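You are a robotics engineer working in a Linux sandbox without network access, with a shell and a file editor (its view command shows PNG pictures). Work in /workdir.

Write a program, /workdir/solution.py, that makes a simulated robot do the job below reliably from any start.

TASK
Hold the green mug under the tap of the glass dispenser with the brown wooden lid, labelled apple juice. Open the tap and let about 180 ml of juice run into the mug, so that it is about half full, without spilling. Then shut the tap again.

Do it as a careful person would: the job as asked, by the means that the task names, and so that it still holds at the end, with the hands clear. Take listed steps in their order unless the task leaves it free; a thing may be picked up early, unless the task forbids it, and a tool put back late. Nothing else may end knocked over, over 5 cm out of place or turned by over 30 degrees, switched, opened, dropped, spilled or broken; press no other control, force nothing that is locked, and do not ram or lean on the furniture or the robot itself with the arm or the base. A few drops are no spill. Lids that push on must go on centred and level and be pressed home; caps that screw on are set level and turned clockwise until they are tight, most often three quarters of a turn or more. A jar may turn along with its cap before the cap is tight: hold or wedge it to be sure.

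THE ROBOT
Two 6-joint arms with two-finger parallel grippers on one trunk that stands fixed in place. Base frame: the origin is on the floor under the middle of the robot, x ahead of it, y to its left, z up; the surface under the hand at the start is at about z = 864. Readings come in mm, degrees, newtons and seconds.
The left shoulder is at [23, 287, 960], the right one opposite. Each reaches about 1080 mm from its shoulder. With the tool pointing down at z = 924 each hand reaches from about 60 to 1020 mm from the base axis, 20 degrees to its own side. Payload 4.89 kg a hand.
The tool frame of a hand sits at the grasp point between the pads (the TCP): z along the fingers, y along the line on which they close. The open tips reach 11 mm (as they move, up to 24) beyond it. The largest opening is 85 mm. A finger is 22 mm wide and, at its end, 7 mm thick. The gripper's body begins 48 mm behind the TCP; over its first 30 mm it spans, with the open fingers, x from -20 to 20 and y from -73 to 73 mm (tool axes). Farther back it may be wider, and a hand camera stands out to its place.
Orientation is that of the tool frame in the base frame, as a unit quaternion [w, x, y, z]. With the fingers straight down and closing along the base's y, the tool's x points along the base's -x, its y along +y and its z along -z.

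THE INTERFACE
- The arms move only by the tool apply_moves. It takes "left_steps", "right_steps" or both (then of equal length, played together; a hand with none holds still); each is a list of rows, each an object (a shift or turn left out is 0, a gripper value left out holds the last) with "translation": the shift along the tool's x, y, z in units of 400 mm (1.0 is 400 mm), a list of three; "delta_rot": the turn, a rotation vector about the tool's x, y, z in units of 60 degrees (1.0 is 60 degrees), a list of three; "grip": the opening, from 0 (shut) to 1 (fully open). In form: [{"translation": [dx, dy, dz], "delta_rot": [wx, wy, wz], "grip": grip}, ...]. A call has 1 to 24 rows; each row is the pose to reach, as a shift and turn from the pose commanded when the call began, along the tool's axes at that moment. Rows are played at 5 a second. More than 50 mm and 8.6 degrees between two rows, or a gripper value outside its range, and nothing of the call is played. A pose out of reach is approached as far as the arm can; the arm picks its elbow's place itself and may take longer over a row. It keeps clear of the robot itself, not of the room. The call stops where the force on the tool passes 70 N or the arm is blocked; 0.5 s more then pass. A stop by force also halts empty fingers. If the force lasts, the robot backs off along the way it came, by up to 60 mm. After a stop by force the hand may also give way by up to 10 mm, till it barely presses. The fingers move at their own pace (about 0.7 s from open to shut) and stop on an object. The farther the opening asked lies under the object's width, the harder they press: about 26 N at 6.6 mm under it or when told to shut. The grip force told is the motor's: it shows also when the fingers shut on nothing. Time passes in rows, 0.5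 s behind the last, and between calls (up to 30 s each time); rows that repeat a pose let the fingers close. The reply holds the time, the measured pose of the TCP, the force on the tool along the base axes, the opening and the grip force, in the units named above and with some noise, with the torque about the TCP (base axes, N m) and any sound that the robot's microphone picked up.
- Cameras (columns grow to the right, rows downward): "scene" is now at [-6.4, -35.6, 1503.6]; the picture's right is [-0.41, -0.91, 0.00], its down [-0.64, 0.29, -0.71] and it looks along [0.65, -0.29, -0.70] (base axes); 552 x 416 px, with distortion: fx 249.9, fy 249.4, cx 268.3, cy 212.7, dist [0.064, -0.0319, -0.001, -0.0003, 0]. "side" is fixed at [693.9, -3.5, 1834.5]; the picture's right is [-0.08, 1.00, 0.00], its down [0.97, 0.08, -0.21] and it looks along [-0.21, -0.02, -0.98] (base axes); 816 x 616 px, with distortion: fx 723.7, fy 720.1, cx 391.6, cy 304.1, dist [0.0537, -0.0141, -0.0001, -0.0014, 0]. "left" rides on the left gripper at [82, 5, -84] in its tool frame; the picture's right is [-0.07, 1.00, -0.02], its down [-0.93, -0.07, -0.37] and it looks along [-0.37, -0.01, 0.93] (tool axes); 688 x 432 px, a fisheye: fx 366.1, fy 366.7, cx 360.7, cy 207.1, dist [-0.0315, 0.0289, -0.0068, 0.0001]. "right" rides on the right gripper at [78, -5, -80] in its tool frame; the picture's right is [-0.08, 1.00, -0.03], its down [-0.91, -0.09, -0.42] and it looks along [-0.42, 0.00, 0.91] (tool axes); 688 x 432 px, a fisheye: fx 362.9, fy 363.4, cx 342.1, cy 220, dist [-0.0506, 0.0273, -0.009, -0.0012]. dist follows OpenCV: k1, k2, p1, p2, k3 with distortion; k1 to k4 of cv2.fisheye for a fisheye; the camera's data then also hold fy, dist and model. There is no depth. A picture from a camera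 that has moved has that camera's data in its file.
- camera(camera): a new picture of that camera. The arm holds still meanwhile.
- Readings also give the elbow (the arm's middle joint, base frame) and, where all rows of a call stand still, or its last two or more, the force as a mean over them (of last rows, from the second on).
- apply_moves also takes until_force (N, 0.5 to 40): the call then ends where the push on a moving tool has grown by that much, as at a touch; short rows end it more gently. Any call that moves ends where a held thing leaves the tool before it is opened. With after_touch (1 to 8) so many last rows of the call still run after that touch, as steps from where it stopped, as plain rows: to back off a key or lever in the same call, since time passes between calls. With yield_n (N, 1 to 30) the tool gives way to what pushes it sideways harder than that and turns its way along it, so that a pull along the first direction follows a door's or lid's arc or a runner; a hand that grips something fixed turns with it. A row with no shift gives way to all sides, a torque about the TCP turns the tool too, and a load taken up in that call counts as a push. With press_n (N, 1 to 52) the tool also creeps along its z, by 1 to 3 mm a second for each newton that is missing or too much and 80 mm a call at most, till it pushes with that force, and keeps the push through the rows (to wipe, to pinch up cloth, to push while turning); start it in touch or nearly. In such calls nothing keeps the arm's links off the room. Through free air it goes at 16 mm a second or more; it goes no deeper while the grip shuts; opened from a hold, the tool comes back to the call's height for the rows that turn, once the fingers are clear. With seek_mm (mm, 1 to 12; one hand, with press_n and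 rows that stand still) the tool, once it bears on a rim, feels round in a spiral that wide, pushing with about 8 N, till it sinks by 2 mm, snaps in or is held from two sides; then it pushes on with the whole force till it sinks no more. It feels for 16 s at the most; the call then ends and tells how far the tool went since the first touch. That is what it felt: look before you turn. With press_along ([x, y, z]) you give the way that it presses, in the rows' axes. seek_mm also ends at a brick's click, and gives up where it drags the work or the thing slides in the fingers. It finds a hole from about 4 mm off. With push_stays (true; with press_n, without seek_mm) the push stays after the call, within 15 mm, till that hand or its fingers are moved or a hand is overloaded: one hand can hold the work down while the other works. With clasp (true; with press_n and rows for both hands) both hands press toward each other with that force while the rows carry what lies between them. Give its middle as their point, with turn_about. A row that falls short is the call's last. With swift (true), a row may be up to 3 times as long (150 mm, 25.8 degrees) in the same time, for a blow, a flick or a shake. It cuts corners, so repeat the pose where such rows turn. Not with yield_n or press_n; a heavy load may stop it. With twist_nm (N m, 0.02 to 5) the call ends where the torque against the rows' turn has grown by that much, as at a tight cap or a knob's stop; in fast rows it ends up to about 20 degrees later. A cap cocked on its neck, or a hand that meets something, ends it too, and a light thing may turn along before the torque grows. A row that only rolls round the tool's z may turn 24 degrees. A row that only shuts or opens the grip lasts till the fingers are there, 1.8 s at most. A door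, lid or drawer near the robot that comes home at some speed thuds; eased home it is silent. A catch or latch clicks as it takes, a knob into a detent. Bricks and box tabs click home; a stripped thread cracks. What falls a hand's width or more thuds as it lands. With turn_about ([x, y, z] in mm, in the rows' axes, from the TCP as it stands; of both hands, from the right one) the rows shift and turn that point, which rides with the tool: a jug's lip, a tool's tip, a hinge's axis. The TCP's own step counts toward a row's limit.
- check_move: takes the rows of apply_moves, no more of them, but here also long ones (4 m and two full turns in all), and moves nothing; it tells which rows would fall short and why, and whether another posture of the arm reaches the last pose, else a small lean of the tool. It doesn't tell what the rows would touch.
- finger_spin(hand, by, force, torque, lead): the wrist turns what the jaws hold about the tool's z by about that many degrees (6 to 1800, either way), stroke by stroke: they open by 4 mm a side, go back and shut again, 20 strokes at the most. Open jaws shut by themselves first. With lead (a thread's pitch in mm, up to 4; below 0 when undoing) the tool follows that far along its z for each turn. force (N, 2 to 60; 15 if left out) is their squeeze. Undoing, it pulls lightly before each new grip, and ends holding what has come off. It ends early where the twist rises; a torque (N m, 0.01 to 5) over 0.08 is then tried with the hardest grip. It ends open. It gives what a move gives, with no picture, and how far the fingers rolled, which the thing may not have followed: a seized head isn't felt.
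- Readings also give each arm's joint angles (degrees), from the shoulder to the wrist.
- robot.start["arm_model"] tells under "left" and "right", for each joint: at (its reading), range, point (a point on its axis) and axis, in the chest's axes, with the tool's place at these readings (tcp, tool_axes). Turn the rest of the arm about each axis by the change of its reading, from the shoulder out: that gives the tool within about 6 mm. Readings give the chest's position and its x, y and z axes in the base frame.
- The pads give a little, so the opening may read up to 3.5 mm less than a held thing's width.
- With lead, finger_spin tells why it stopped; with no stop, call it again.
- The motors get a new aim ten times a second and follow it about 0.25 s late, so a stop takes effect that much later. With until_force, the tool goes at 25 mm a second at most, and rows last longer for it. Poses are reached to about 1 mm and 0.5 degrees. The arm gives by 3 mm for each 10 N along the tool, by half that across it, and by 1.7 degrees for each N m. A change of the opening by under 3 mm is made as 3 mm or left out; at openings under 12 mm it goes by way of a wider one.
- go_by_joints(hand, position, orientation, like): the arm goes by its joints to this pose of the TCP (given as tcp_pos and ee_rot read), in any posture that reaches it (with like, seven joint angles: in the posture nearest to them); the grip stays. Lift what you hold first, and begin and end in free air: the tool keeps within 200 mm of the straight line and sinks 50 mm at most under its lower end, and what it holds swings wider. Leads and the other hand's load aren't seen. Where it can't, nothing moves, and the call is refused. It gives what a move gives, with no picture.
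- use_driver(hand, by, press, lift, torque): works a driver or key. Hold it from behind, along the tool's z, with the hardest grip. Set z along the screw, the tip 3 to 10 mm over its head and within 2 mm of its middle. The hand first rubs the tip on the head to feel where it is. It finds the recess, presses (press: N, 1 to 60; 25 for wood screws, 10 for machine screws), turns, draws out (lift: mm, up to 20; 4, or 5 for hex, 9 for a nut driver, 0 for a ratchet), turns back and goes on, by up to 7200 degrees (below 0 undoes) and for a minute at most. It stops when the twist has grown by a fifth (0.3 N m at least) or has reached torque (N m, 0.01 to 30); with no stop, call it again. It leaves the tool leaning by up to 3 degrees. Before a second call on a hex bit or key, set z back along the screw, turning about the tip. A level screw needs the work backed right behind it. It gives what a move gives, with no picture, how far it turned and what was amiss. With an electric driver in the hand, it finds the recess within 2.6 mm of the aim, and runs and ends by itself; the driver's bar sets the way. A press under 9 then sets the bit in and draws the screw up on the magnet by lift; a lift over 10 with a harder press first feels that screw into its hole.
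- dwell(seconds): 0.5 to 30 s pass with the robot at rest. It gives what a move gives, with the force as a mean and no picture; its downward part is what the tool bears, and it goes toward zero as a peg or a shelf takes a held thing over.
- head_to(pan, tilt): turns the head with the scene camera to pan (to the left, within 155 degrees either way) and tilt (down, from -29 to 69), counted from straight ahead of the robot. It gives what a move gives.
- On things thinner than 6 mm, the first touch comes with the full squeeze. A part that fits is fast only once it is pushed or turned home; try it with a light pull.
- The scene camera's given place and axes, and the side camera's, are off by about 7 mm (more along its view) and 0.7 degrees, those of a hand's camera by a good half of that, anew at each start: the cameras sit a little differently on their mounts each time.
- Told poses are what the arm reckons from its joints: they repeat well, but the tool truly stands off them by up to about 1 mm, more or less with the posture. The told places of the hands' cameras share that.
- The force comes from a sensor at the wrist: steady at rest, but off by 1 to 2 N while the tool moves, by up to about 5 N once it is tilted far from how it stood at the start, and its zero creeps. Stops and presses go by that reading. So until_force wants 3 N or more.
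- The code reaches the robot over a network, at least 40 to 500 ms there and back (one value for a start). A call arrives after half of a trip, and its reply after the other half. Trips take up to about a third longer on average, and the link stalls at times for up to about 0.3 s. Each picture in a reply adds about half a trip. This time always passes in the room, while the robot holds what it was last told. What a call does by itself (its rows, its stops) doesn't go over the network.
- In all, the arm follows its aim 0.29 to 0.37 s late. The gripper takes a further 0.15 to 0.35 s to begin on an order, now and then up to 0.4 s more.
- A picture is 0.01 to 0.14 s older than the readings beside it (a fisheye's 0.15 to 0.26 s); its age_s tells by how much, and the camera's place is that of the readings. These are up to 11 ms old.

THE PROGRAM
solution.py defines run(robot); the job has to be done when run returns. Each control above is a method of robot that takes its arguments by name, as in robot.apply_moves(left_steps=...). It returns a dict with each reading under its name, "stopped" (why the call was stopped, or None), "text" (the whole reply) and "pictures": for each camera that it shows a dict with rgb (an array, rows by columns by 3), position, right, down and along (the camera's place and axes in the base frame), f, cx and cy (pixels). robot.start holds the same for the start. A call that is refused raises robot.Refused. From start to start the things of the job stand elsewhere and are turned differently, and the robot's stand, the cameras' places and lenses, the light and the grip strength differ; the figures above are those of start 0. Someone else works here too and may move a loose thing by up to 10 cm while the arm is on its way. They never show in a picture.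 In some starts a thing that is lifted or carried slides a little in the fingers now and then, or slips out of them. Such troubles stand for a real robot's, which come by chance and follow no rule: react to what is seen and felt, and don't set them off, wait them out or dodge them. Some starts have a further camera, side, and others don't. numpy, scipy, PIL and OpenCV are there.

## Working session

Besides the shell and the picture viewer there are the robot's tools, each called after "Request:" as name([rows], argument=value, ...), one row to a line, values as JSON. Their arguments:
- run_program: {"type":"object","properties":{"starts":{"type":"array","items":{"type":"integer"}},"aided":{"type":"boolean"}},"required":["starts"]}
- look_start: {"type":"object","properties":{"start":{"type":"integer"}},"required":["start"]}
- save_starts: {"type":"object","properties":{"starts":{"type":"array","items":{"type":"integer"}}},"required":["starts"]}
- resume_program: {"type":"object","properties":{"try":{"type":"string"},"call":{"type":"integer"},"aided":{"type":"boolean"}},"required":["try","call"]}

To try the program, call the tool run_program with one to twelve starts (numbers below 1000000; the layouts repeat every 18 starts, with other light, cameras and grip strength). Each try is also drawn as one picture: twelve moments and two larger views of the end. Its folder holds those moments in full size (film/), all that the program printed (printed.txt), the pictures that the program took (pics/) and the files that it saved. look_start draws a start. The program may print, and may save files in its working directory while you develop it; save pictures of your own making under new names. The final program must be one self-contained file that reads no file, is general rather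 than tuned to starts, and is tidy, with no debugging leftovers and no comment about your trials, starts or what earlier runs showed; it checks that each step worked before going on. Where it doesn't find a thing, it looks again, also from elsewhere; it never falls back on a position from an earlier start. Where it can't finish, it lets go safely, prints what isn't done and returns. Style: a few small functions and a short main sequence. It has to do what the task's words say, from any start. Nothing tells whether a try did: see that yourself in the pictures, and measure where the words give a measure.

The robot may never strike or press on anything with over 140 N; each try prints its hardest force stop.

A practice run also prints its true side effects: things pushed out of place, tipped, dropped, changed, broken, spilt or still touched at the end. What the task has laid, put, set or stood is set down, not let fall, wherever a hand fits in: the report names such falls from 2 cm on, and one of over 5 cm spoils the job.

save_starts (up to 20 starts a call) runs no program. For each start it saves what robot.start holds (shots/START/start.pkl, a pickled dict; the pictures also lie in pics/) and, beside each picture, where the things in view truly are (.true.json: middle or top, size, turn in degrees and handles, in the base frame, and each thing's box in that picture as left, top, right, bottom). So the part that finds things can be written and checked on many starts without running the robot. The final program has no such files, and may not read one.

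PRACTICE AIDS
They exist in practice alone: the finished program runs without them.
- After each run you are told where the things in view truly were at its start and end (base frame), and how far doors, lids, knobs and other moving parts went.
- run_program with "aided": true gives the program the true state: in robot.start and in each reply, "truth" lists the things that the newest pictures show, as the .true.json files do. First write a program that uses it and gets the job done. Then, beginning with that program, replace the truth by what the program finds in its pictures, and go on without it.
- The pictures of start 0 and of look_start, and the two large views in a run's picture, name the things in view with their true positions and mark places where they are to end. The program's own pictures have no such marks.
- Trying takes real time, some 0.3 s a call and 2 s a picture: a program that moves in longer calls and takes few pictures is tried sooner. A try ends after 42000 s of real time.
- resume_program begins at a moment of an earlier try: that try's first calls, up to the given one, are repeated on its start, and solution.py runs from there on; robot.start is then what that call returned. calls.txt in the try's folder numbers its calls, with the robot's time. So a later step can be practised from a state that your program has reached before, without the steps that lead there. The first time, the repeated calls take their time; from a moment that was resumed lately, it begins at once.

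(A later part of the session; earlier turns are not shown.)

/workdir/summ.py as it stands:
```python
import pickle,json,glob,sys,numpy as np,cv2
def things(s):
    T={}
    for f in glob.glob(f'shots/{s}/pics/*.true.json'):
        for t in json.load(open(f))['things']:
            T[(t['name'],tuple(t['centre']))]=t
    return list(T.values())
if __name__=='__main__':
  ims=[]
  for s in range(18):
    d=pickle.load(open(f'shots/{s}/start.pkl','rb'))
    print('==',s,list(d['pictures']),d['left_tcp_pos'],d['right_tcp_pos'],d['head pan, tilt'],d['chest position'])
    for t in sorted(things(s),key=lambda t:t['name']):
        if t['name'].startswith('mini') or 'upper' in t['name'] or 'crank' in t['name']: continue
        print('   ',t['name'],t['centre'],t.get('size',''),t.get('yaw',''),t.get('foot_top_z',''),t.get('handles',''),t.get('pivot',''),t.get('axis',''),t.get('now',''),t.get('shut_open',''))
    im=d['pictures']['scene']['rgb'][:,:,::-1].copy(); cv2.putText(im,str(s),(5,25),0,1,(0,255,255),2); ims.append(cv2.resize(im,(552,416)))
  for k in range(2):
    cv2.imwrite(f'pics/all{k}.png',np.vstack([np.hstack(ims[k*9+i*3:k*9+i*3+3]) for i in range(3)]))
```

View /workdir/pics/all0.png

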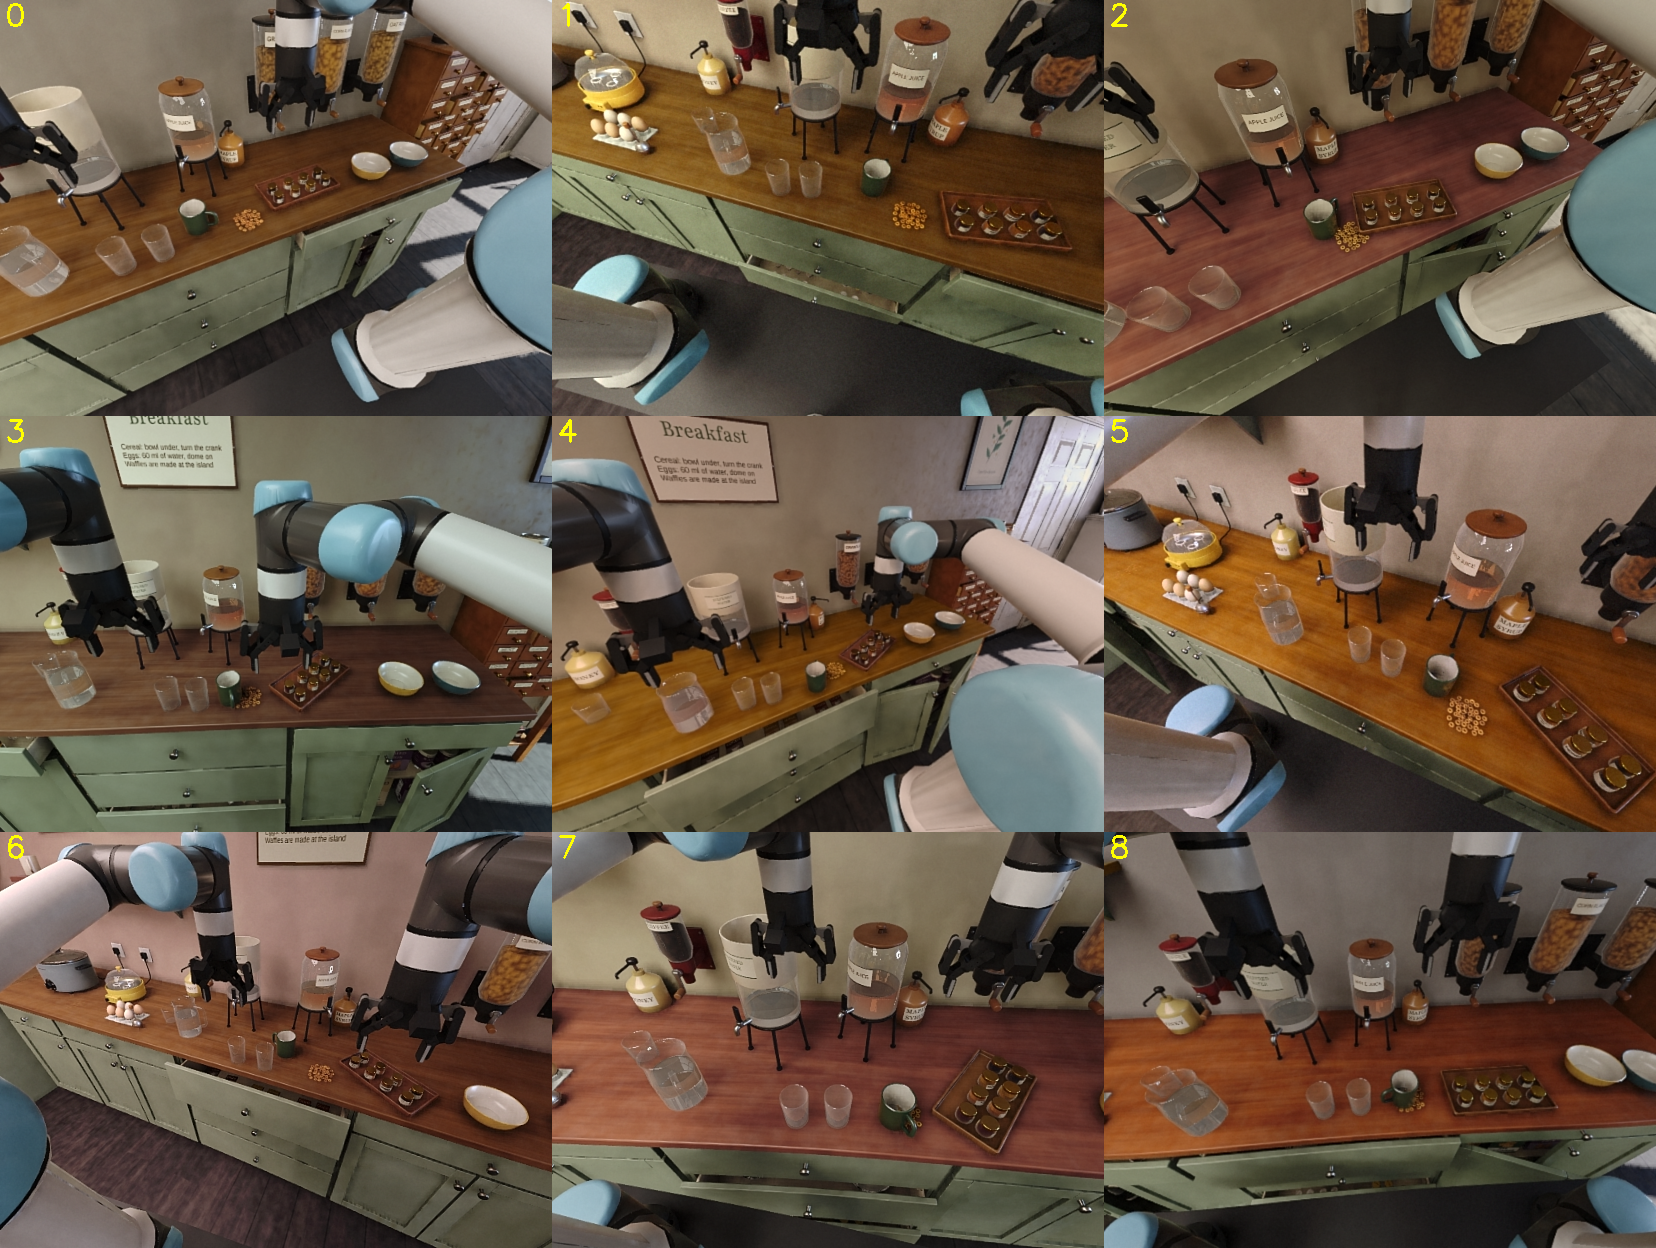

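View /workdir/pics/all1.png

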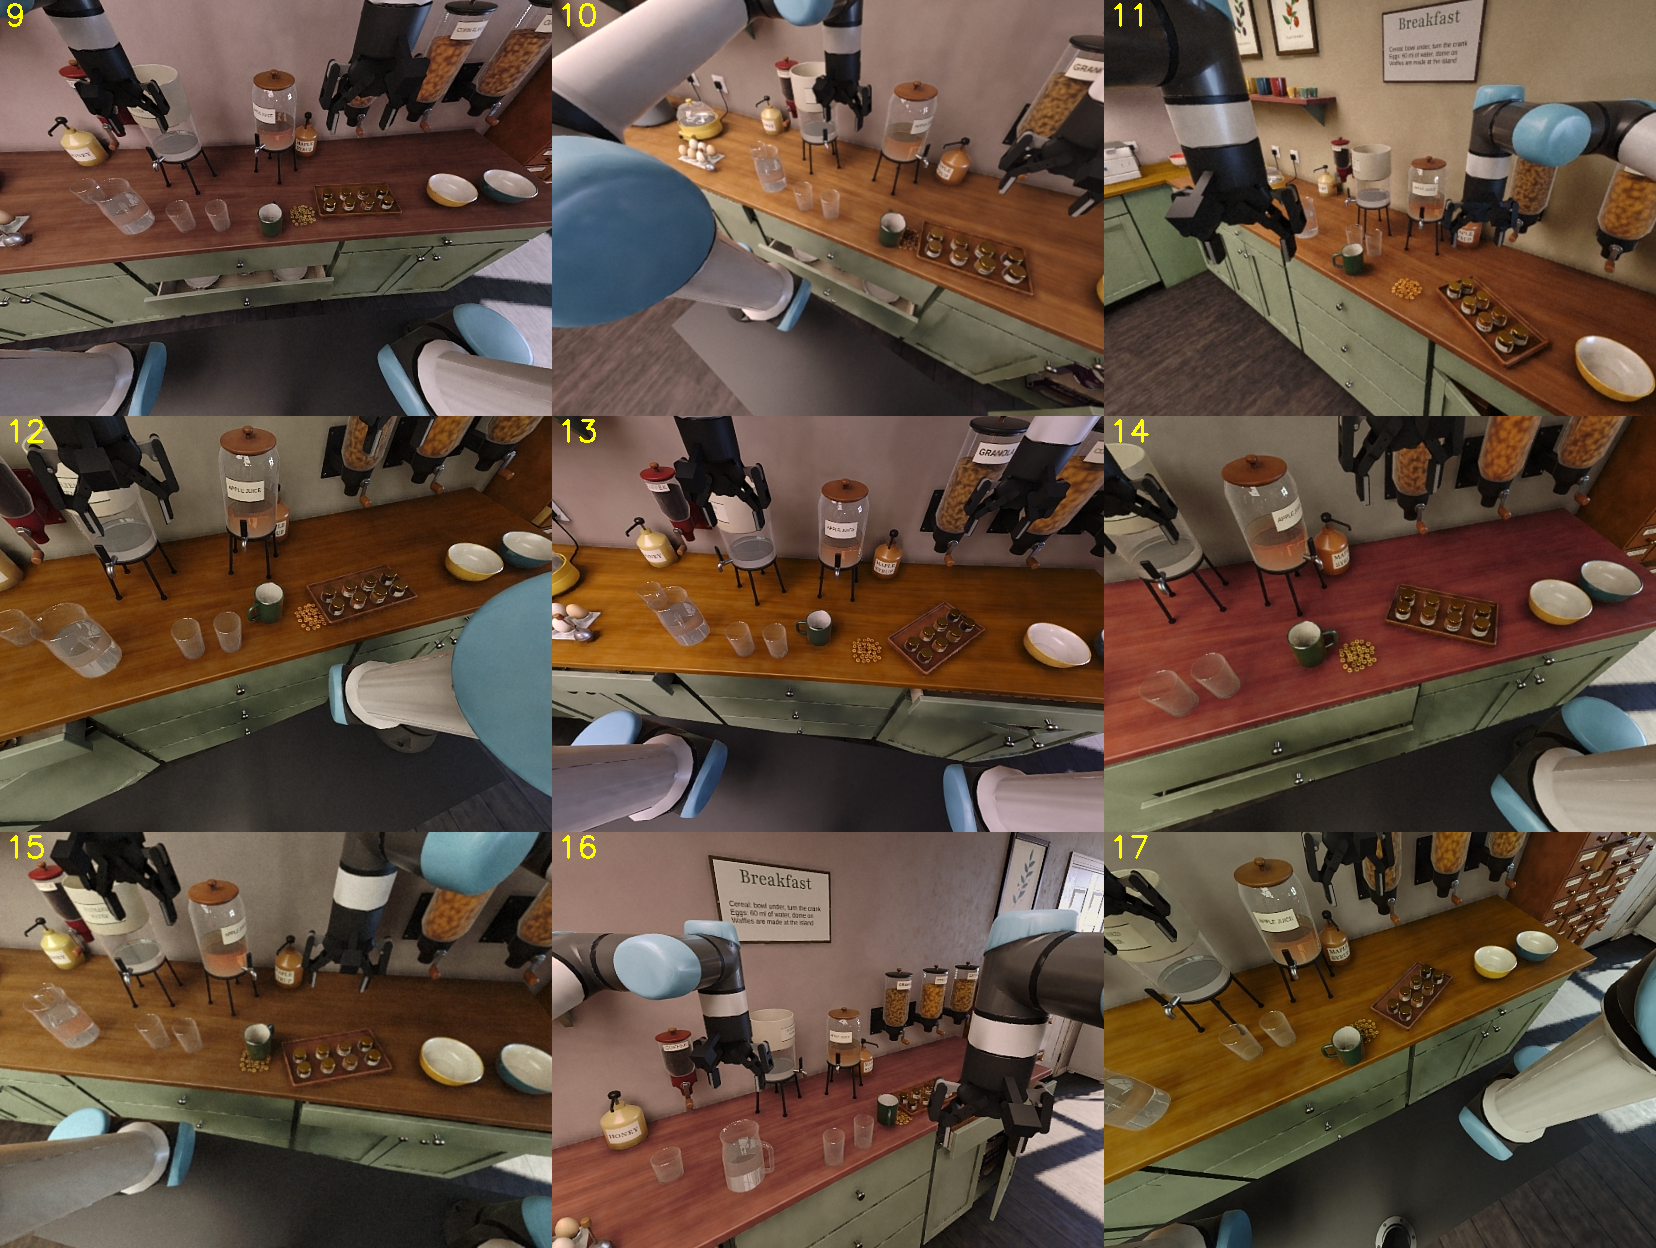

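Request:
save_starts(starts=[18,19,20,21,22,23,24,29,34,36,39,40,42,47,52,1016,5003,70001])

```text
shots/18: start.pkl, pics/000_scene.true.json, pics/000_right.true.json, pics/000_left.true.json, pics/000_side.true.json
shots/19: start.pkl, pics/000_scene.true.json, pics/000_right.true.json, pics/000_left.true.json, pics/000_side.true.json
shots/20: start.pkl, pics/000_scene.true.json, pics/000_right.true.json, pics/000_left.true.json, pics/000_side.true.json
shots/21: start.pkl, pics/000_scene.true.json, pics/000_right.true.json, pics/000_left.true.json, pics/000_side.true.json
shots/22: start.pkl, pics/000_scene.true.json, pics/000_right.true.json, pics/000_left.true.json, pics/000_side.true.json
shots/23: start.pkl, pics/000_scene.true.json, pics/000_right.true.json, pics/000_left.true.json, pics/000_side.true.json
shots/24: start.pkl, pics/000_scene.true.json, pics/000_right.true.json, pics/000_left.true.json, pics/000_side.true.json
shots/29: start.pkl, pics/000_scene.true.json, pics/000_right.true.json, pics/000_left.true.json, pics/000_side.true.json
shots/34: start.pkl, pics/000_scene.true.json, pics/000_right.true.json, pics/000_left.true.json, pics/000_side.true.json
shots/36: start.pkl, pics/000_scene.true.json, pics/000_right.true.json, pics/000_left.true.json, pics/000_side.true.json
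shots/39: start.pkl, pics/000_scene.true.json, pics/000_right.true.json, pics/000_left.true.json, pics/000_side.true.json
shots/40: start.pkl, pics/000_scene.true.json, pics/000_right.true.json, pics/000_left.true.json, pics/000_side.true.json
shots/42: start.pkl, pics/000_scene.true.json, pics/000_right.true.json, pics/000_left.true.json, pics/000_side.true.json
shots/47: start.pkl, pics/000_scene.true.json, pics/000_right.true.json, pics/000_left.true.json, pics/000_side.true.json
shots/52: start.pkl, pics/000_scene.true.json, pics/000_right.true.json, pics/000_left.true.json, pics/000_side.true.json
shots/1016: start.pkl, pics/000_scene.true.json, pics/000_right.true.json, pics/000_left.true.json, pics/000_side.true.json
shots/5003: start.pkl, pics/000_scene.true.json, pics/000_right.true.json, pics/000_left.true.json, pics/000_side.true.json
shots/70001: start.pkl, pics/000_scene.true.json, pics/000_right.true.json, pics/000_left.true.json, pics/000_side.true.json
```

Request:
look_start(start=16)

```text
clock: 0.0
left_tcp_pos: [473.4, 299.4, 1248.6]
left_ee_rot: [0.001, -0.001, 1.0, -0.001]
left_contact_force: [0.0, 0.0, 0.0]
left_ft_torque: [0.0, 0.0, 0.0]
left_gripper_width: 85.1
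left_grasp_force: 0.1
left_joint angles: [-1.9, -9.1, 0.0, 82.7, 73.7, 89.9, -1.8]
left_elbow: [-7.1, 411.0, 1380.2]
right_tcp_pos: [365.9, -128.8, 1256.8]
right_ee_rot: [0.0, 0.0, 1.0, 0.0]
right_contact_force: [0.0, 0.0, 0.0]
right_ft_torque: [0.0, 0.0, 0.0]
right_gripper_width: 85.1
right_grasp_force: 0.1
right_joint angles: [25.1, -9.9, 0.0, 82.0, 72.2, 90.0, 25.0]
right_elbow: [-9.0, -445.1, 1378.9]
chest position: [-0.1, 0.0, 959.9]
chest axes: [[1.0, 0.0001, 0.0], [-0.0001, 1.0, 0.0], [0.0, 0.0, 1.0]]
head pan, tilt: [7.7, 22.1]
pictures: runs/003_start16/pics/000_scene.png, runs/003_start16/pics/000_right.png, runs/003_start16/pics/000_left.png, runs/003_start16/pics/000_side.png
```

```bash
cd /workdir; cat > s2.py <<'E'
from summ import *
import os
for s in sorted(map(int,os.listdir('shots')),key=lambda s:(s%18,s)):
    d=pickle.load(open(f'shots/{s}/start.pkl','rb'))
    print('==',s%18,s,len(d['pictures']),d['left_tcp_pos'],d['right_tcp_pos'],d['head pan, tilt'],end=' ')
    for t in sorted(things(s),key=lambda t:t['name']):
        if t['name'] in('mug','juice dispenser tap'): print(t['name'][-3:],t['centre'],t.get('size',''),t.get('yaw',''),t.get('axis',''),end=' ')
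    print()
E
python3 s2.py
```

```text
== 0 0 4 [440.8, 175.4, 1236.9] [476.0, -296.2, 1239.3] [-24.1, 44.8] tap [756.0, -58.0, 1072.0]   [-0.58, -0.82, 0.0] mug [612.0, -56.0, 910.0] [108.0, 90.0, 92.0] -85.0  
== 0 18 4 [360.2, 144.5, 1313.3] [349.7, -167.6, 1280.9] [-10.7, 38.9] mug [612.0, -56.0, 910.0] [108.0, 90.0, 92.0] -85.0  
== 0 36 4 [361.6, 140.5, 1290.5] [492.0, -269.5, 1214.6] [-23.5, 50.3] tap [756.0, -58.0, 1072.0]   [-0.58, -0.82, 0.0] mug [612.0, -56.0, 910.0] [108.0, 90.0, 92.0] -85.0  
== 1 1 4 [376.5, 95.0, 1272.9] [345.8, -176.3, 1301.2] [13.4, 54.3] tap [640.0, -49.0, 1059.0]   [-0.11, -0.99, 0.0] mug [546.0, -29.0, 897.0] [108.0, 90.0, 92.0] 12.0  
== 1 19 4 [527.9, 188.6, 1198.6] [358.4, -148.0, 1292.1] [15.9, 57.1] tap [640.0, -49.0, 1059.0]   [-0.11, -0.99, 0.0] mug [546.0, -29.0, 897.0] [108.0, 90.0, 92.0] 12.0  
== 2 2 4 [445.9, 161.3, 1252.8] [477.1, -294.2, 1206.3] [-27.0, 50.5] tap [579.0, -46.0, 1059.0]   [0.03, -1.0, 0.0] mug [475.0, -92.0, 898.0] [108.0, 90.0, 92.0] -21.0  
== 2 20 4 [450.3, 149.0, 1203.5] [463.3, -315.5, 1274.8] [11.3, 48.7] tap [579.0, -46.0, 1059.0]   [0.03, -1.0, 0.0] mug [475.0, -92.0, 898.0] [108.0, 90.0, 92.0] -21.0  
== 3 3 4 [426.2, 208.2, 1259.6] [381.8, -70.1, 1226.6] [-8.2, 30.2] mug [661.0, 62.0, 898.0] [108.0, 90.0, 92.0] -135.0  
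== 3 21 4 [456.1, 325.8, 1263.2] [379.4, -81.6, 1249.6] [-0.9, 41.8] mug [661.0, 62.0, 898.0] [108.0, 90.0, 92.0] -135.0  
== 3 39 4 [391.9, 267.7, 1291.0] [454.1, -138.8, 1225.1] [2.1, 36.0] mug [661.0, 62.0, 898.0] [108.0, 90.0, 92.0] -135.0  
== 4 4 4 [383.7, 54.7, 1259.0] [457.5, -431.1, 1201.1] [-27.0, 30.1] mug [619.0, -255.0, 898.0] [108.0, 90.0, 92.0] 13.0  
== 4 22 4 [382.2, 65.2, 1260.5] [510.2, -357.9, 1203.0] [-26.7, 42.9] tap [856.0, -213.0, 1060.0]   [-0.6, -0.8, 0.0] mug [619.0, -255.0, 898.0] [108.0, 90.0, 92.0] 13.0  
== 4 40 4 [387.4, 11.6, 1202.6] [446.1, -408.3, 1232.7] [-26.2, 31.0] mug [619.0, -255.0, 898.0] [108.0, 90.0, 92.0] 13.0  
== 5 5 4 [358.4, 149.0, 1268.5] [504.5, -243.9, 1214.7] [22.2, 46.3] tap [535.0, 43.0, 1073.0]   [-0.67, -0.74, 0.0] mug [386.0, -12.0, 912.0] [108.0, 90.0, 92.0] 18.0  
== 5 23 4 [348.7, 170.6, 1284.0] [452.3, -141.6, 1240.0] [-10.1, 57.2] tap [535.0, 43.0, 1073.0]   [-0.67, -0.74, 0.0] mug [386.0, -12.0, 912.0] [108.0, 90.0, 92.0] 18.0  
== 6 6 4 [488.7, 274.3, 1254.1] [377.9, -89.1, 1257.6] [16.4, 37.4] mug [798.0, 185.0, 912.0] [108.0, 90.0, 92.0] 97.0  
== 6 24 4 [425.7, 209.3, 1244.3] [444.5, -164.4, 1246.0] [23.9, 35.0] mug [798.0, 185.0, 912.0] [108.0, 90.0, 92.0] 97.0  
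== 6 42 4 [507.8, 237.4, 1212.3] [379.9, -79.0, 1278.4] [21.8, 44.2] mug [798.0, 185.0, 912.0] [108.0, 90.0, 92.0] 97.0  
== 7 7 4 [444.1, 166.8, 1232.9] [446.8, -159.4, 1228.7] [10.1, 43.5] tap [595.0, 91.0, 1066.0]   [-0.68, -0.73, 0.0] mug [392.0, -83.0, 905.0] [108.0, 90.0, 92.0] -112.0  
== 8 8 4 [352.5, 161.8, 1293.1] [357.6, -149.6, 1322.1] [-5.0, 43.8] tap [569.0, 15.0, 1074.0]   [-0.24, -0.97, 0.0] mug [375.0, -75.0, 913.0] [108.0, 90.0, 92.0] 147.0  
== 8 1016 4 [518.9, 212.0, 1216.7] [351.0, -165.9, 1299.5] [-22.9, 59.5] tap [569.0, 15.0, 1074.0]   [-0.24, -0.97, 0.0] mug [375.0, -75.0, 913.0] [108.0, 90.0, 92.0] 147.0  
== 9 9 4 [495.2, 262.8, 1227.7] [343.9, -180.6, 1303.6] [-5.2, 49.3] tap [679.0, 9.0, 1071.0]   [-0.65, -0.76, 0.0] mug [450.0, -17.0, 910.0] [108.0, 90.0, 92.0] 19.0  
== 10 10 4 [448.3, 336.2, 1230.8] [379.0, -82.7, 1238.0] [32.8, 46.6] tap [692.0, 151.0, 1075.0]   [0.92, -0.4, 0.0] mug [448.0, 150.0, 913.0] [108.0, 90.0, 92.0] 63.0  
== 11 11 4 [346.5, 174.6, 1308.6] [524.3, -198.8, 1203.1] [-1.8, 26.5] tap [935.0, -151.0, 1065.0]   [-0.31, -0.95, 0.0] mug [867.0, 123.0, 904.0] [108.0, 90.0, 92.0] 131.0  
== 11 29 4 [371.5, 111.7, 1280.2] [354.5, -157.3, 1309.6] [3.7, 42.5] mug [867.0, 123.0, 904.0] [108.0, 90.0, 92.0] 131.0  
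== 11 47 4 [369.2, 121.5, 1276.0] [494.4, -264.3, 1211.4] [-8.2, 32.9] mug [867.0, 123.0, 904.0] [108.0, 90.0, 92.0] 131.0  
== 12 12 4 [387.5, 22.0, 1258.5] [384.1, -408.4, 1299.5] [-21.4, 53.2] tap [584.0, -201.0, 1072.0]   [-0.5, -0.87, 0.0] mug [437.0, -208.0, 911.0] [108.0, 90.0, 92.0] 145.0  
== 13 13 4 [412.2, 234.0, 1265.3] [512.2, -281.5, 1229.2] [7.4, 50.8] tap [610.0, 43.0, 1059.0]   [0.0, -1.0, 0.0] mug [454.0, 94.0, 898.0] [108.0, 90.0, 92.0] 130.0  
== 14 14 4 [507.8, 237.1, 1211.2] [356.1, -154.5, 1312.1] [-15.7, 50.7] tap [614.0, -32.0, 1073.0]   [0.73, -0.69, 0.0] mug [449.0, 20.0, 911.0] [108.0, 90.0, 92.0] -52.0  
== 15 15 4 [359.2, 309.1, 1300.5] [386.5, -32.5, 1187.2] [10.8, 53.1] tap [601.0, 211.0, 1069.0]   [0.88, -0.47, 0.0] mug [432.0, 151.0, 907.0] [108.0, 90.0, 92.0] 6.0  
== 16 16 4 [473.4, 299.4, 1248.6] [365.9, -128.8, 1256.8] [7.7, 22.1] mug [908.0, -24.0, 899.0] [108.0, 90.0, 92.0] -141.0  
== 16 34 4 [352.0, 163.7, 1306.6] [445.3, -164.4, 1211.5] [-9.8, 42.3] mug [908.0, -24.0, 899.0] [108.0, 90.0, 92.0] -141.0  
== 16 52 4 [333.4, 198.3, 1308.1] [370.1, -115.4, 1276.8] [-5.3, 28.1] mug [908.0, -24.0, 899.0] [108.0, 90.0, 92.0] -141.0  
== 17 17 4 [518.7, 213.3, 1214.8] [443.9, -166.9, 1253.8] [-24.7, 56.0] tap [598.0, 5.0, 1062.0]   [-0.26, -0.97, 0.0] mug [359.0, -46.0, 900.0] [108.0, 90.0, 92.0] 117.0  
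== 17 5003 4 [370.3, 114.8, 1298.0] [444.1, -165.9, 1246.7] [-14.8, 55.6] tap [598.0, 5.0, 1062.0]   [-0.26, -0.97, 0.0] mug [359.0, -46.0, 900.0] [108.0, 90.0, 92.0] 117.0  
== 17 70001 4 [357.1, 152.4, 1290.4] [430.0, -202.0, 1267.3] [-20.5, 44.1] tap [598.0, 5.0, 1062.0]   [-0.26, -0.97, 0.0] mug [359.0, -46.0, 900.0] [108.0, 90.0, 92.0] 117.0  
```

View /workdir/runs/003_start16/pics/000_scene.png

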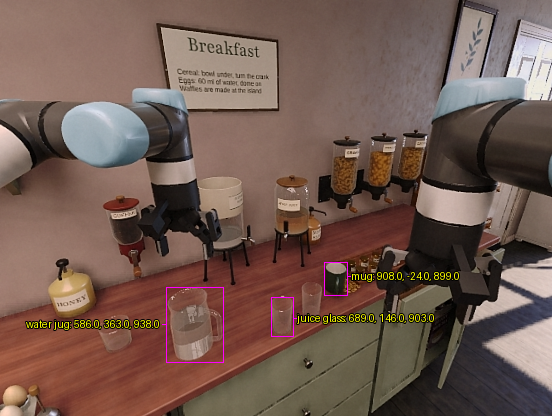

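View /workdir/shots/2/pics/000_side.png

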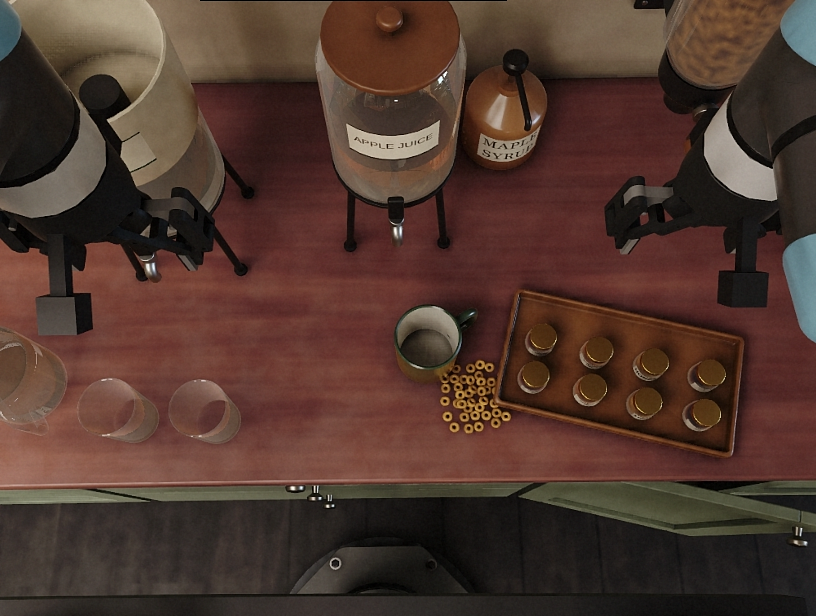

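```bash
cd /workdir; cat > lib0.py <<'E'
import pickle
import numpy as np, cv2
from scipy.spatial.transform import Rotation as Rot
UP=np.array([0,0,1.])
def heading(a): return np.array([np.cos(np.radians(a)),np.sin(np.radians(a)),0.])
def aim(yaw,pitch,top=False):
    z=heading(yaw)*np.cos(np.radians(pitch))-UP*np.sin(np.radians(pitch))
    y=heading(yaw+90)*(-1 if top else 1)
    return np.column_stack([np.cross(y,z),y,z])
class Arm:
    def __init__(s,robot,name):
        s.robot,s.name=robot,name; s.last=robot.start; s.sync()
    def read(s,k): return np.array(s.last[f'{s.name}_{k}'])
    def sync(s):
        s.p=s.read('tcp_pos'); s.R=Rot.from_quat(np.roll(s.read('ee_rot'),-1)).as_matrix()
    def row(s,p,R,grip=None):
        r={'translation':(s.R.T@(p-s.p)/400).tolist(),'delta_rot':(Rot.from_matrix(s.R.T@R).as_rotvec(degrees=True)/60).tolist()}
        if grip is not None: r['grip']=grip/85
        return r
    def play(s,poses,grip=None,**kw):
        for i in range(0,len(poses),24):
            ch=poses[i:i+24]
            s.last=s.robot.apply_moves(**{s.name+'_steps':[s.row(p,R,grip) for p,R in ch]},**kw)
            s.p,s.R=ch[-1]
            if s.last['stopped']:
                print('STOP',s.name,s.last['stopped']); s.sync(); return False
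        return True
    def move(s,p,R=None,grip=None,step=35,**kw):
        p=np.array(p,float); R=s.R if R is None else R
        rv=Rot.from_matrix(s.R.T@R).as_rotvec()
        n=int(max(np.linalg.norm(p-s.p)/step,np.degrees(np.linalg.norm(rv))/8))+1
        return s.play([(s.p+(p-s.p)*t,s.R@Rot.from_rotvec(rv*t).as_matrix()) for t in np.arange(1,n+1)/n],grip,**kw)
    def joints(s,p,R,like=None):
        kw={} if like is None else {'like':list(like)}
        s.last=s.robot.go_by_joints(hand=s.name,position=list(map(float,p)),orientation=np.roll(Rot.from_matrix(R).as_quat(),1).tolist(),**kw)
        s.p,s.R=np.array(p,float),R
    def tell(s,tag=''):
        print(tag,s.name,'t',s.last['clock'],'cmd',s.p.round(1),'at',s.read('tcp_pos'),'F',s.read('contact_force'),'T',s.read('ft_torque'),'w',s.read('gripper_width'),s.read('grasp_force'),'q',s.read('joint angles'))
def snap(robot,cam,tag):
    r=robot.camera(camera=cam); pickle.dump(r,open(f'{tag}.pkl','wb')); return r
def truth(r,name):
    return next((t for t in r.get('truth',[]) if t['name']==name),None)
E
cat > e1.py <<'E'
def run(robot):
    print(type(robot.start['truth']))
    L,R=Arm(robot,'left'),Arm(robot,'right')
    mug=np.array([454,94,944.]); piv=np.array([610,43,1037.])
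    L.move(mug+[30,0,90],aim(0,90)); L.tell(); print(L.last['text'], list(L.last['pictures']), list(L.last))
    r=snap(robot,'left','a'); print(r['text'])
    L.move(piv+[-70,0,80],aim(0,60)); L.tell(); snap(robot,'left','b')
    L.move(piv+[-40,70,80],aim(-60,60)); L.tell(); snap(robot,'left','c')
    L.move([350,350,1250],aim(0,90)); L.tell()
    R.move(piv+[-20,-70,70],aim(85,60)); R.tell(); snap(robot,'right','d')
    R.move(mug+[-10,-80,40],aim(60,70)); R.tell(); snap(robot,'right','e')
    R.move([400,-200,1200],aim(30,60)); R.tell()
    try:
        R.joints([450,-150,1100],aim(50,20,True),like=[0,-10,0,100,250,-90,0]); R.tell(); print(R.last['text']); snap(robot,'right','f')
    except robot.Refused as e: print('refused',e)
E
cat lib0.py e1.py > solution.py
```

```text
(no output)
```

Request:
run_program(starts=[13], aided=true)

```text
start 13: the program ran to its end; ended at 21 s after 14 calls; force stops 0; side effects: none; picture: runs/004_start13/film.png
truly, at the start (base frame, mm): mug middle [454.0, 94.0, 898.0], turned 130.0 degrees; granola dispenser crank middle [702.0, -310.0, 1046.0], turned to 0.0 degrees (shut 0.0, open 360.0); granola dispenser lid middle [777.0, -305.0, 1354.0], turned -86.0 degrees; filter upper tank middle [671.0, 345.0, 1183.0], turned -131.0 degrees; water filter tap middle [587.0, 417.0, 1059.0], turned to 0.0 degrees (shut 0.0, open 60.0); juice dispenser tap middle [610.0, 43.0, 1059.0], turned to 0.0 degrees (shut 0.0, open 60.0); mini apricot jam middle [504.0, -272.0, 877.0], turned -64.0 degrees; mini apricot jam middle [467.0, -305.0, 877.0], turned -47.0 degrees; mini honey middle [551.0, -323.0, 877.0], turned -60.0 degrees; mini honey middle [512.0, -357.0, 877.0], turned -22.0 degrees; juice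 dispenser lid middle [715.0, 43.0, 1224.0], turned -90.0 degrees; mini cherry jam middle [456.0, -218.0, 877.0], turned -30.0 degrees; mini cherry jam middle [418.0, -252.0, 877.0], turned -30.0 degrees; water filter middle [650.0, 363.0, 991.0], turned -131.0 degrees; jam tray middle [517.0, -306.0, 862.0], turned -48.0 degrees; mini plum jam middle [600.0, -373.0, 877.0], turned -34.0 degrees
truly, at the end (base frame, mm): mug middle [454.0, 94.0, 898.0], turned 130.0 degrees; mini cherry jam middle [456.0, -218.0, 877.0], turned -30.0 degrees; mini cherry jam middle [418.0, -252.0, 877.0], turned -30.0 degrees; juice dispenser tap middle [610.0, 43.0, 1059.0], turned to 0.0 degrees (shut 0.0, open 60.0); mini apricot jam middle [504.0, -272.0, 877.0], turned -64.0 degrees; mini apricot jam middle [467.0, -305.0, 877.0], turned -47.0 degrees; jam tray middle [517.0, -306.0, 862.0], turned -48.0 degrees; mini honey middle [551.0, -323.0, 877.0], turned -60.0 degrees; granola dispenser crank middle [702.0, -310.0, 1046.0], turned to 0.0 degrees (shut 0.0, open 360.0); mini honey middle [512.0, -357.0, 877.0], turned -22.0 degrees; water filter tap middle [587.0, 417.0, 1059.0], turned to 0.0 degrees (shut 0.0, open 60.0); juice dispenser middle [688.0, 43.0, 1031.0], turned -90.0 degrees; filter upper tank middle [671.0, 345.0, 1183.0], turned -131.0 degrees; juice dispenser lid middle [715.0, 43.0, 1224.0], turned -90.0 degrees; mini plum jam middle [600.0, -373.0, 877.0], turned -34.0 degrees; mini plum jam middle [561.0, -408.0, 877.0], turned -47.0 degrees
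truly, parts that move: granola dispenser crank turns from 0 (shut) to 360 (open) degrees: 0 at the start, 0 to 0 on the way, 0 at the end; water filter tap turns from 0 (shut) to 60 (open) degrees: 0 at the start, 0 to 0 on the way, 0 at the end; juice dispenser tap turns from 0 (shut) to 60 (open) degrees: 0 at the start, 0 to 0 on the way, 0 at the end; maple syrup pump slides from 0 (shut) to 13 (open) mm: -0 at the start, -0 to -0 on the way, -0 at the end; buffet top drawer slides from 0 (shut) to 380 (open) mm: 0 at the start, 0 to 0 on the way, 0 at the end
0.0, -150.0]
chest position: [-0.1, -0.0, 960.1]
chest axes: [[1.0, 0.0, 0.0001], [0.0, 1.0, 0.0], [-0.0001, 0.0, 1.0]]
head pan, tilt: [7.4, 50.8] [] ['stopped', 'text', 'clock', 'left_tcp_pos', 'left_ee_rot', 'left_contact_force', 'left_ft_torque', 'left_gripper_width', 'left_grasp_force', 'left_joint angles', 'left_elbow', 'right_tcp_pos', 'right_ee_rot', 'right_contact_force', 'right_ft_torque', 'right_gripper_width', 'right_grasp_force', 'right_joint angles', 'right_elbow', "left joints allow a turn about the tool's z of", 'chest position', 'chest axes', 'head pan, tilt', 'truth', 'pictures']
taken
 left t 3.8 cmd [ 540.   43. 1117.] at [ 539.6   43.5 1117. ] F [ 0.2  0.1 -0.1] T [-0.02  0.03 -0.01] w 85.1 0.1 q [ 31.4   4.6   0.  100.3 131.  104.9  28.1]
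 left t 6.2 cmd [ 570.  113. 1117.] at [ 570.1  113.  1116.9] F [-0.3 -0.3  0.4] T [ 0.05 -0.03  0.01] w 85.1 0.1 q [ 8.200e+00 -1.000e-01  0.000e+00  1.039e+02  1.236e+02  6.650e+01
 -4.760e+01]
 left t 9.1 cmd [ 350.  350. 1250.] at [ 350.3  349.7 1249.7] F [ 0.4 -0.6 -0.2] T [0.07 0.07 0.  ] w 85.1 0.1 q [-13.2 -27.3   0.   94.2  67.1  89.8 -13.3]
 right t 12.3 cmd [ 590.  -27. 1107.] at [ 590.1  -27.3 1107.2] F [ 0.  -0.7 -0.1] T [ 0.12 -0.01  0.  ] w 85.1 0.1 q [ 14.4  12.1   0.   89.4 112.3  61.8 -67.8]
 right t 14.3 cmd [444.  14. 984.] at [443.4  14.  983.2] F [ 0.7 -0.8  0.1] T [0.09 0.11 0.04] w 85.1 0.1 q [ 31.    6.6   0.  114.3 138.5  80.4 -27.4]
 right t 16.8 cmd [ 400. -200. 1200.] at [ 399.8 -200.5 1199.5] F [ 1.3 -0.8 -1. ] T [0.08 0.11 0.07] w 85.1 0.1 q [  5.8 -32.4   0.  116.  111.3  78.  -21.5]
 right t 21.0 cmd [ 450. -150. 1100.] at [ 449.9 -150.  1100.1] F [ 0.9 -1.9 -1.2] T [0.18 0.02 0.25] w 85.1 0.1 q [ -9.3 -16.7   0.  149.2 186.6  36.1 149.9]
clock: 21.0
left_tcp_pos: [350.2, 349.7, 1249.8]
left_ee_rot: [0.002, 0.001, 1.0, 0.0]
left_contact_force: [0.0, 0.1, 0.1]
left_ft_torque: [-0.03, 0.01, 0.0]
left_gripper_width: 85.1
left_grasp_force: 0.0
left_joint angles: [-13.2, -27.3, 0.0, 94.1, 67.0, 89.9, -13.2]
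left_elbow: [-127.9, 369.0, 1338.1]
right_tcp_pos: [449.9, -150.0, 1100.1]
right_ee_rot: [-0.243, 0.743, 0.347, 0.518]
right_contact_force: [0.9, -1.9, -1.2]
right_ft_torque: [0.18, 0.02, 0.25]
right_gripper_width: 85.1
right_grasp_force: 0.1
right_joint angles: [-9.3, -16.7, 0.0, 149.2, 186.6, 36.1, 149.9]
right_elbow: [-60.1, -392.9, 1367.1]
chest position: [-0.0, -0.0, 960.1]
chest axes: [[1.0, 0.0, 0.0], [0.0, 1.0, 0.0], [0.0, 0.0, 1.0]]
head pan, tilt: [7.4, 50.8]
```

```bash
cd /workdir; ls -R runs/004_start13; head -30 runs/004_start13/printed.txt; cat runs/004_start13/calls.txt | cut -c1-200; cat > mont.py <<'E'
import sys,cv2,numpy as np
def mont(ims,cols=2,out='pics/m.png',names=None):
    h=max(i.shape[0] for i in ims); w=max(i.shape[1] for i in ims)
    rows=-(-len(ims)//cols); M=np.zeros((rows*h,cols*w,3),np.uint8)
    for k,i in enumerate(ims):
        y,x=k//cols*h,k%cols*w; M[y:y+i.shape[0],x:x+i.shape[1]]=i
        if names: cv2.putText(M,str(names[k]),(x+4,y+14),0,.45,(0,255,255),1)
    cv2.imwrite(out,M)
if __name__=='__main__':
    fs=sys.argv[3:]; sc=float(sys.argv[2])
    mont([cv2.resize(cv2.imread(f),None,fx=sc,fy=sc,interpolation=cv2.INTER_AREA if sc<1 else cv2.INTER_CUBIC) for f in fs],int(sys.argv[1]),names=[f.replace('runs/','').replace('/pics','') for f in fs])
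E
python3 mont.py 2 1 runs/004_start13/pics/0*[1-9]*.png
```

```text
runs/004_start13:
a.pkl
b.pkl
c.pkl
calls.txt
d.pkl
e.pkl
f.pkl
film
film.png
pics
printed.txt
solution.py

runs/004_start13/film:
00_0s.png
01_0s.png
02_6s.png
03_6s.png
04_6s.png
05_12s.png
06_12s.png
07_21s.png
08_21s.png
09_21s.png
10_21s.png
11_21s.png

runs/004_start13/pics:
000_left.json
000_left.png
000_right.json
000_right.png
000_scene.json
000_scene.png
000_side.json
000_side.png
002_left.json
002_left.png
004_left.json
004_left.png
007_left.json
007_left.png
011_right.json
011_right.png
013_right.json
013_right.png
017_right.json
017_right.png
<class 'list'>
 left t 2.3 cmd [ 484.   94. 1034.] at [ 483.9   94.3 1034. ] F [-0.2  0.1  0.6] T [-0.03 -0.02  0.04] w 85.1 0.1 q [ 23.    5.6   0.  100.2 105.6  90.1  23.1]
clock: 2.3
left_tcp_pos: [483.9, 94.3, 1034.0]
left_ee_rot: [-0.001, 0.0, 1.0, 0.001]
left_contact_force: [-0.2, 0.1, 0.6]
left_ft_torque: [-0.03, -0.02, 0.04]
left_gripper_width: 85.1
left_grasp_force: 0.1
left_joint angles: [23.0, 5.6, 0.0, 100.2, 105.6, 90.1, 23.1]
left_elbow: [94.8, 396.9, 1383.2]
right_tcp_pos: [512.1, -281.4, 1229.3]
right_ee_rot: [-0.001, 0.001, 1.0, 0.0]
right_contact_force: [0.0, -0.3, -0.3]
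right_ft_torque: [0.03, -0.02, 0.0]
right_gripper_width: 85.1
right_grasp_force: 0.1
right_joint angles: [0.6, -3.8, 0.0, 80.9, 77.0, 90.0, 0.7]
right_elbow: [32.0, -412.8, 1383.9]
left joints allow a turn about the tool's z of: [190.0, -150.0]
chest position: [-0.1, -0.0, 960.1]
chest axes: [[1.0, 0.0, 0.0001], [0.0, 1.0, 0.0], [-0.0001, 0.0, 1.0]]
head pan, tilt: [7.4, 50.8] [] ['stopped', 'text', 'clock', 'left_tcp_pos', 'left_ee_rot', 'left_contact_force', 'left_ft_torque', 'left_gripper_width', 'left_grasp_force', 'left_joint angles', 'left_elbow', 'right_tcp_pos', 'right_ee_rot', 'right_contact_force', 'right_ft_torque', 'right_gripper_width', 'right_grasp_force', 'right_joint angles', 'right_elbow', "left joints allow a turn about the tool's z of", 'chest position', 'chest axes', 'head pan, tilt', 'truth', 'pictures']
taken
 left t 3.8 cmd [ 540.   43. 1117.] at [ 539.6   43.5 1117. ] F [ 0.2  0.1 -0.1] T [-0.02  0.03 -0.01] w 85.1 0.1 q [ 31.4   4.6   0.  100.3 131.  104.9  28.1]
 left t 6.2 cmd [ 570.  113. 1117.] at [ 570.1  113.  1116.9] F [-0.3 -0.3  0.4] T [ 0.05 -0.03  0.01] w 85.1 0.1 q [ 8.200e+00 -1.000e-01  0.000e+00  1.039e+02  1.236e+02  6.650e+01
 -4.760e+01]
 left t 9.1 cmd [ 350.  350. 1250.] at [ 350.3  349.7 1249.7] F [ 0.4 -0.6 -0.2] T [0.07 0.07 0.  ] w 85.1 0.1 q [-13.2 -27.3   0.   94.2  67.1  89.8 -13.3]
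 right t 12.3 cmd [ 590.  -27. 1107.] at [ 590.1  -27.3 1107.2] F [ 0.  -0.7 -0.1] T [ 0.12 -0.01  0.  ] w 85.1 0.1 q [ 14.4  12.1   0.   89.4 112.3  61.8 -67.8]
 right t 14.3 cmd [444.  14. 984.] at [443.4  14.  983.2] F [ 0.7 -0.8  0.1] T [0.09 0.11 0.04] w 85.1 0.1 q [ 31.    6.6   0.  114.3 138.5  80.4 -27.4]
1 2.3 s apply_moves
2 2.3 s camera
3 3.8 s apply_moves
4 3.9 s camera
5 6.2 s apply_moves
6 6.2 s camera
7 9.1 s apply_moves
8 12.3 s apply_moves
9 12.4 s camera
10 14.3 s apply_moves
11 14.3 s camera
12 16.8 s apply_moves
13 21.0 s go_by_joints
14 21.1 s camera
```

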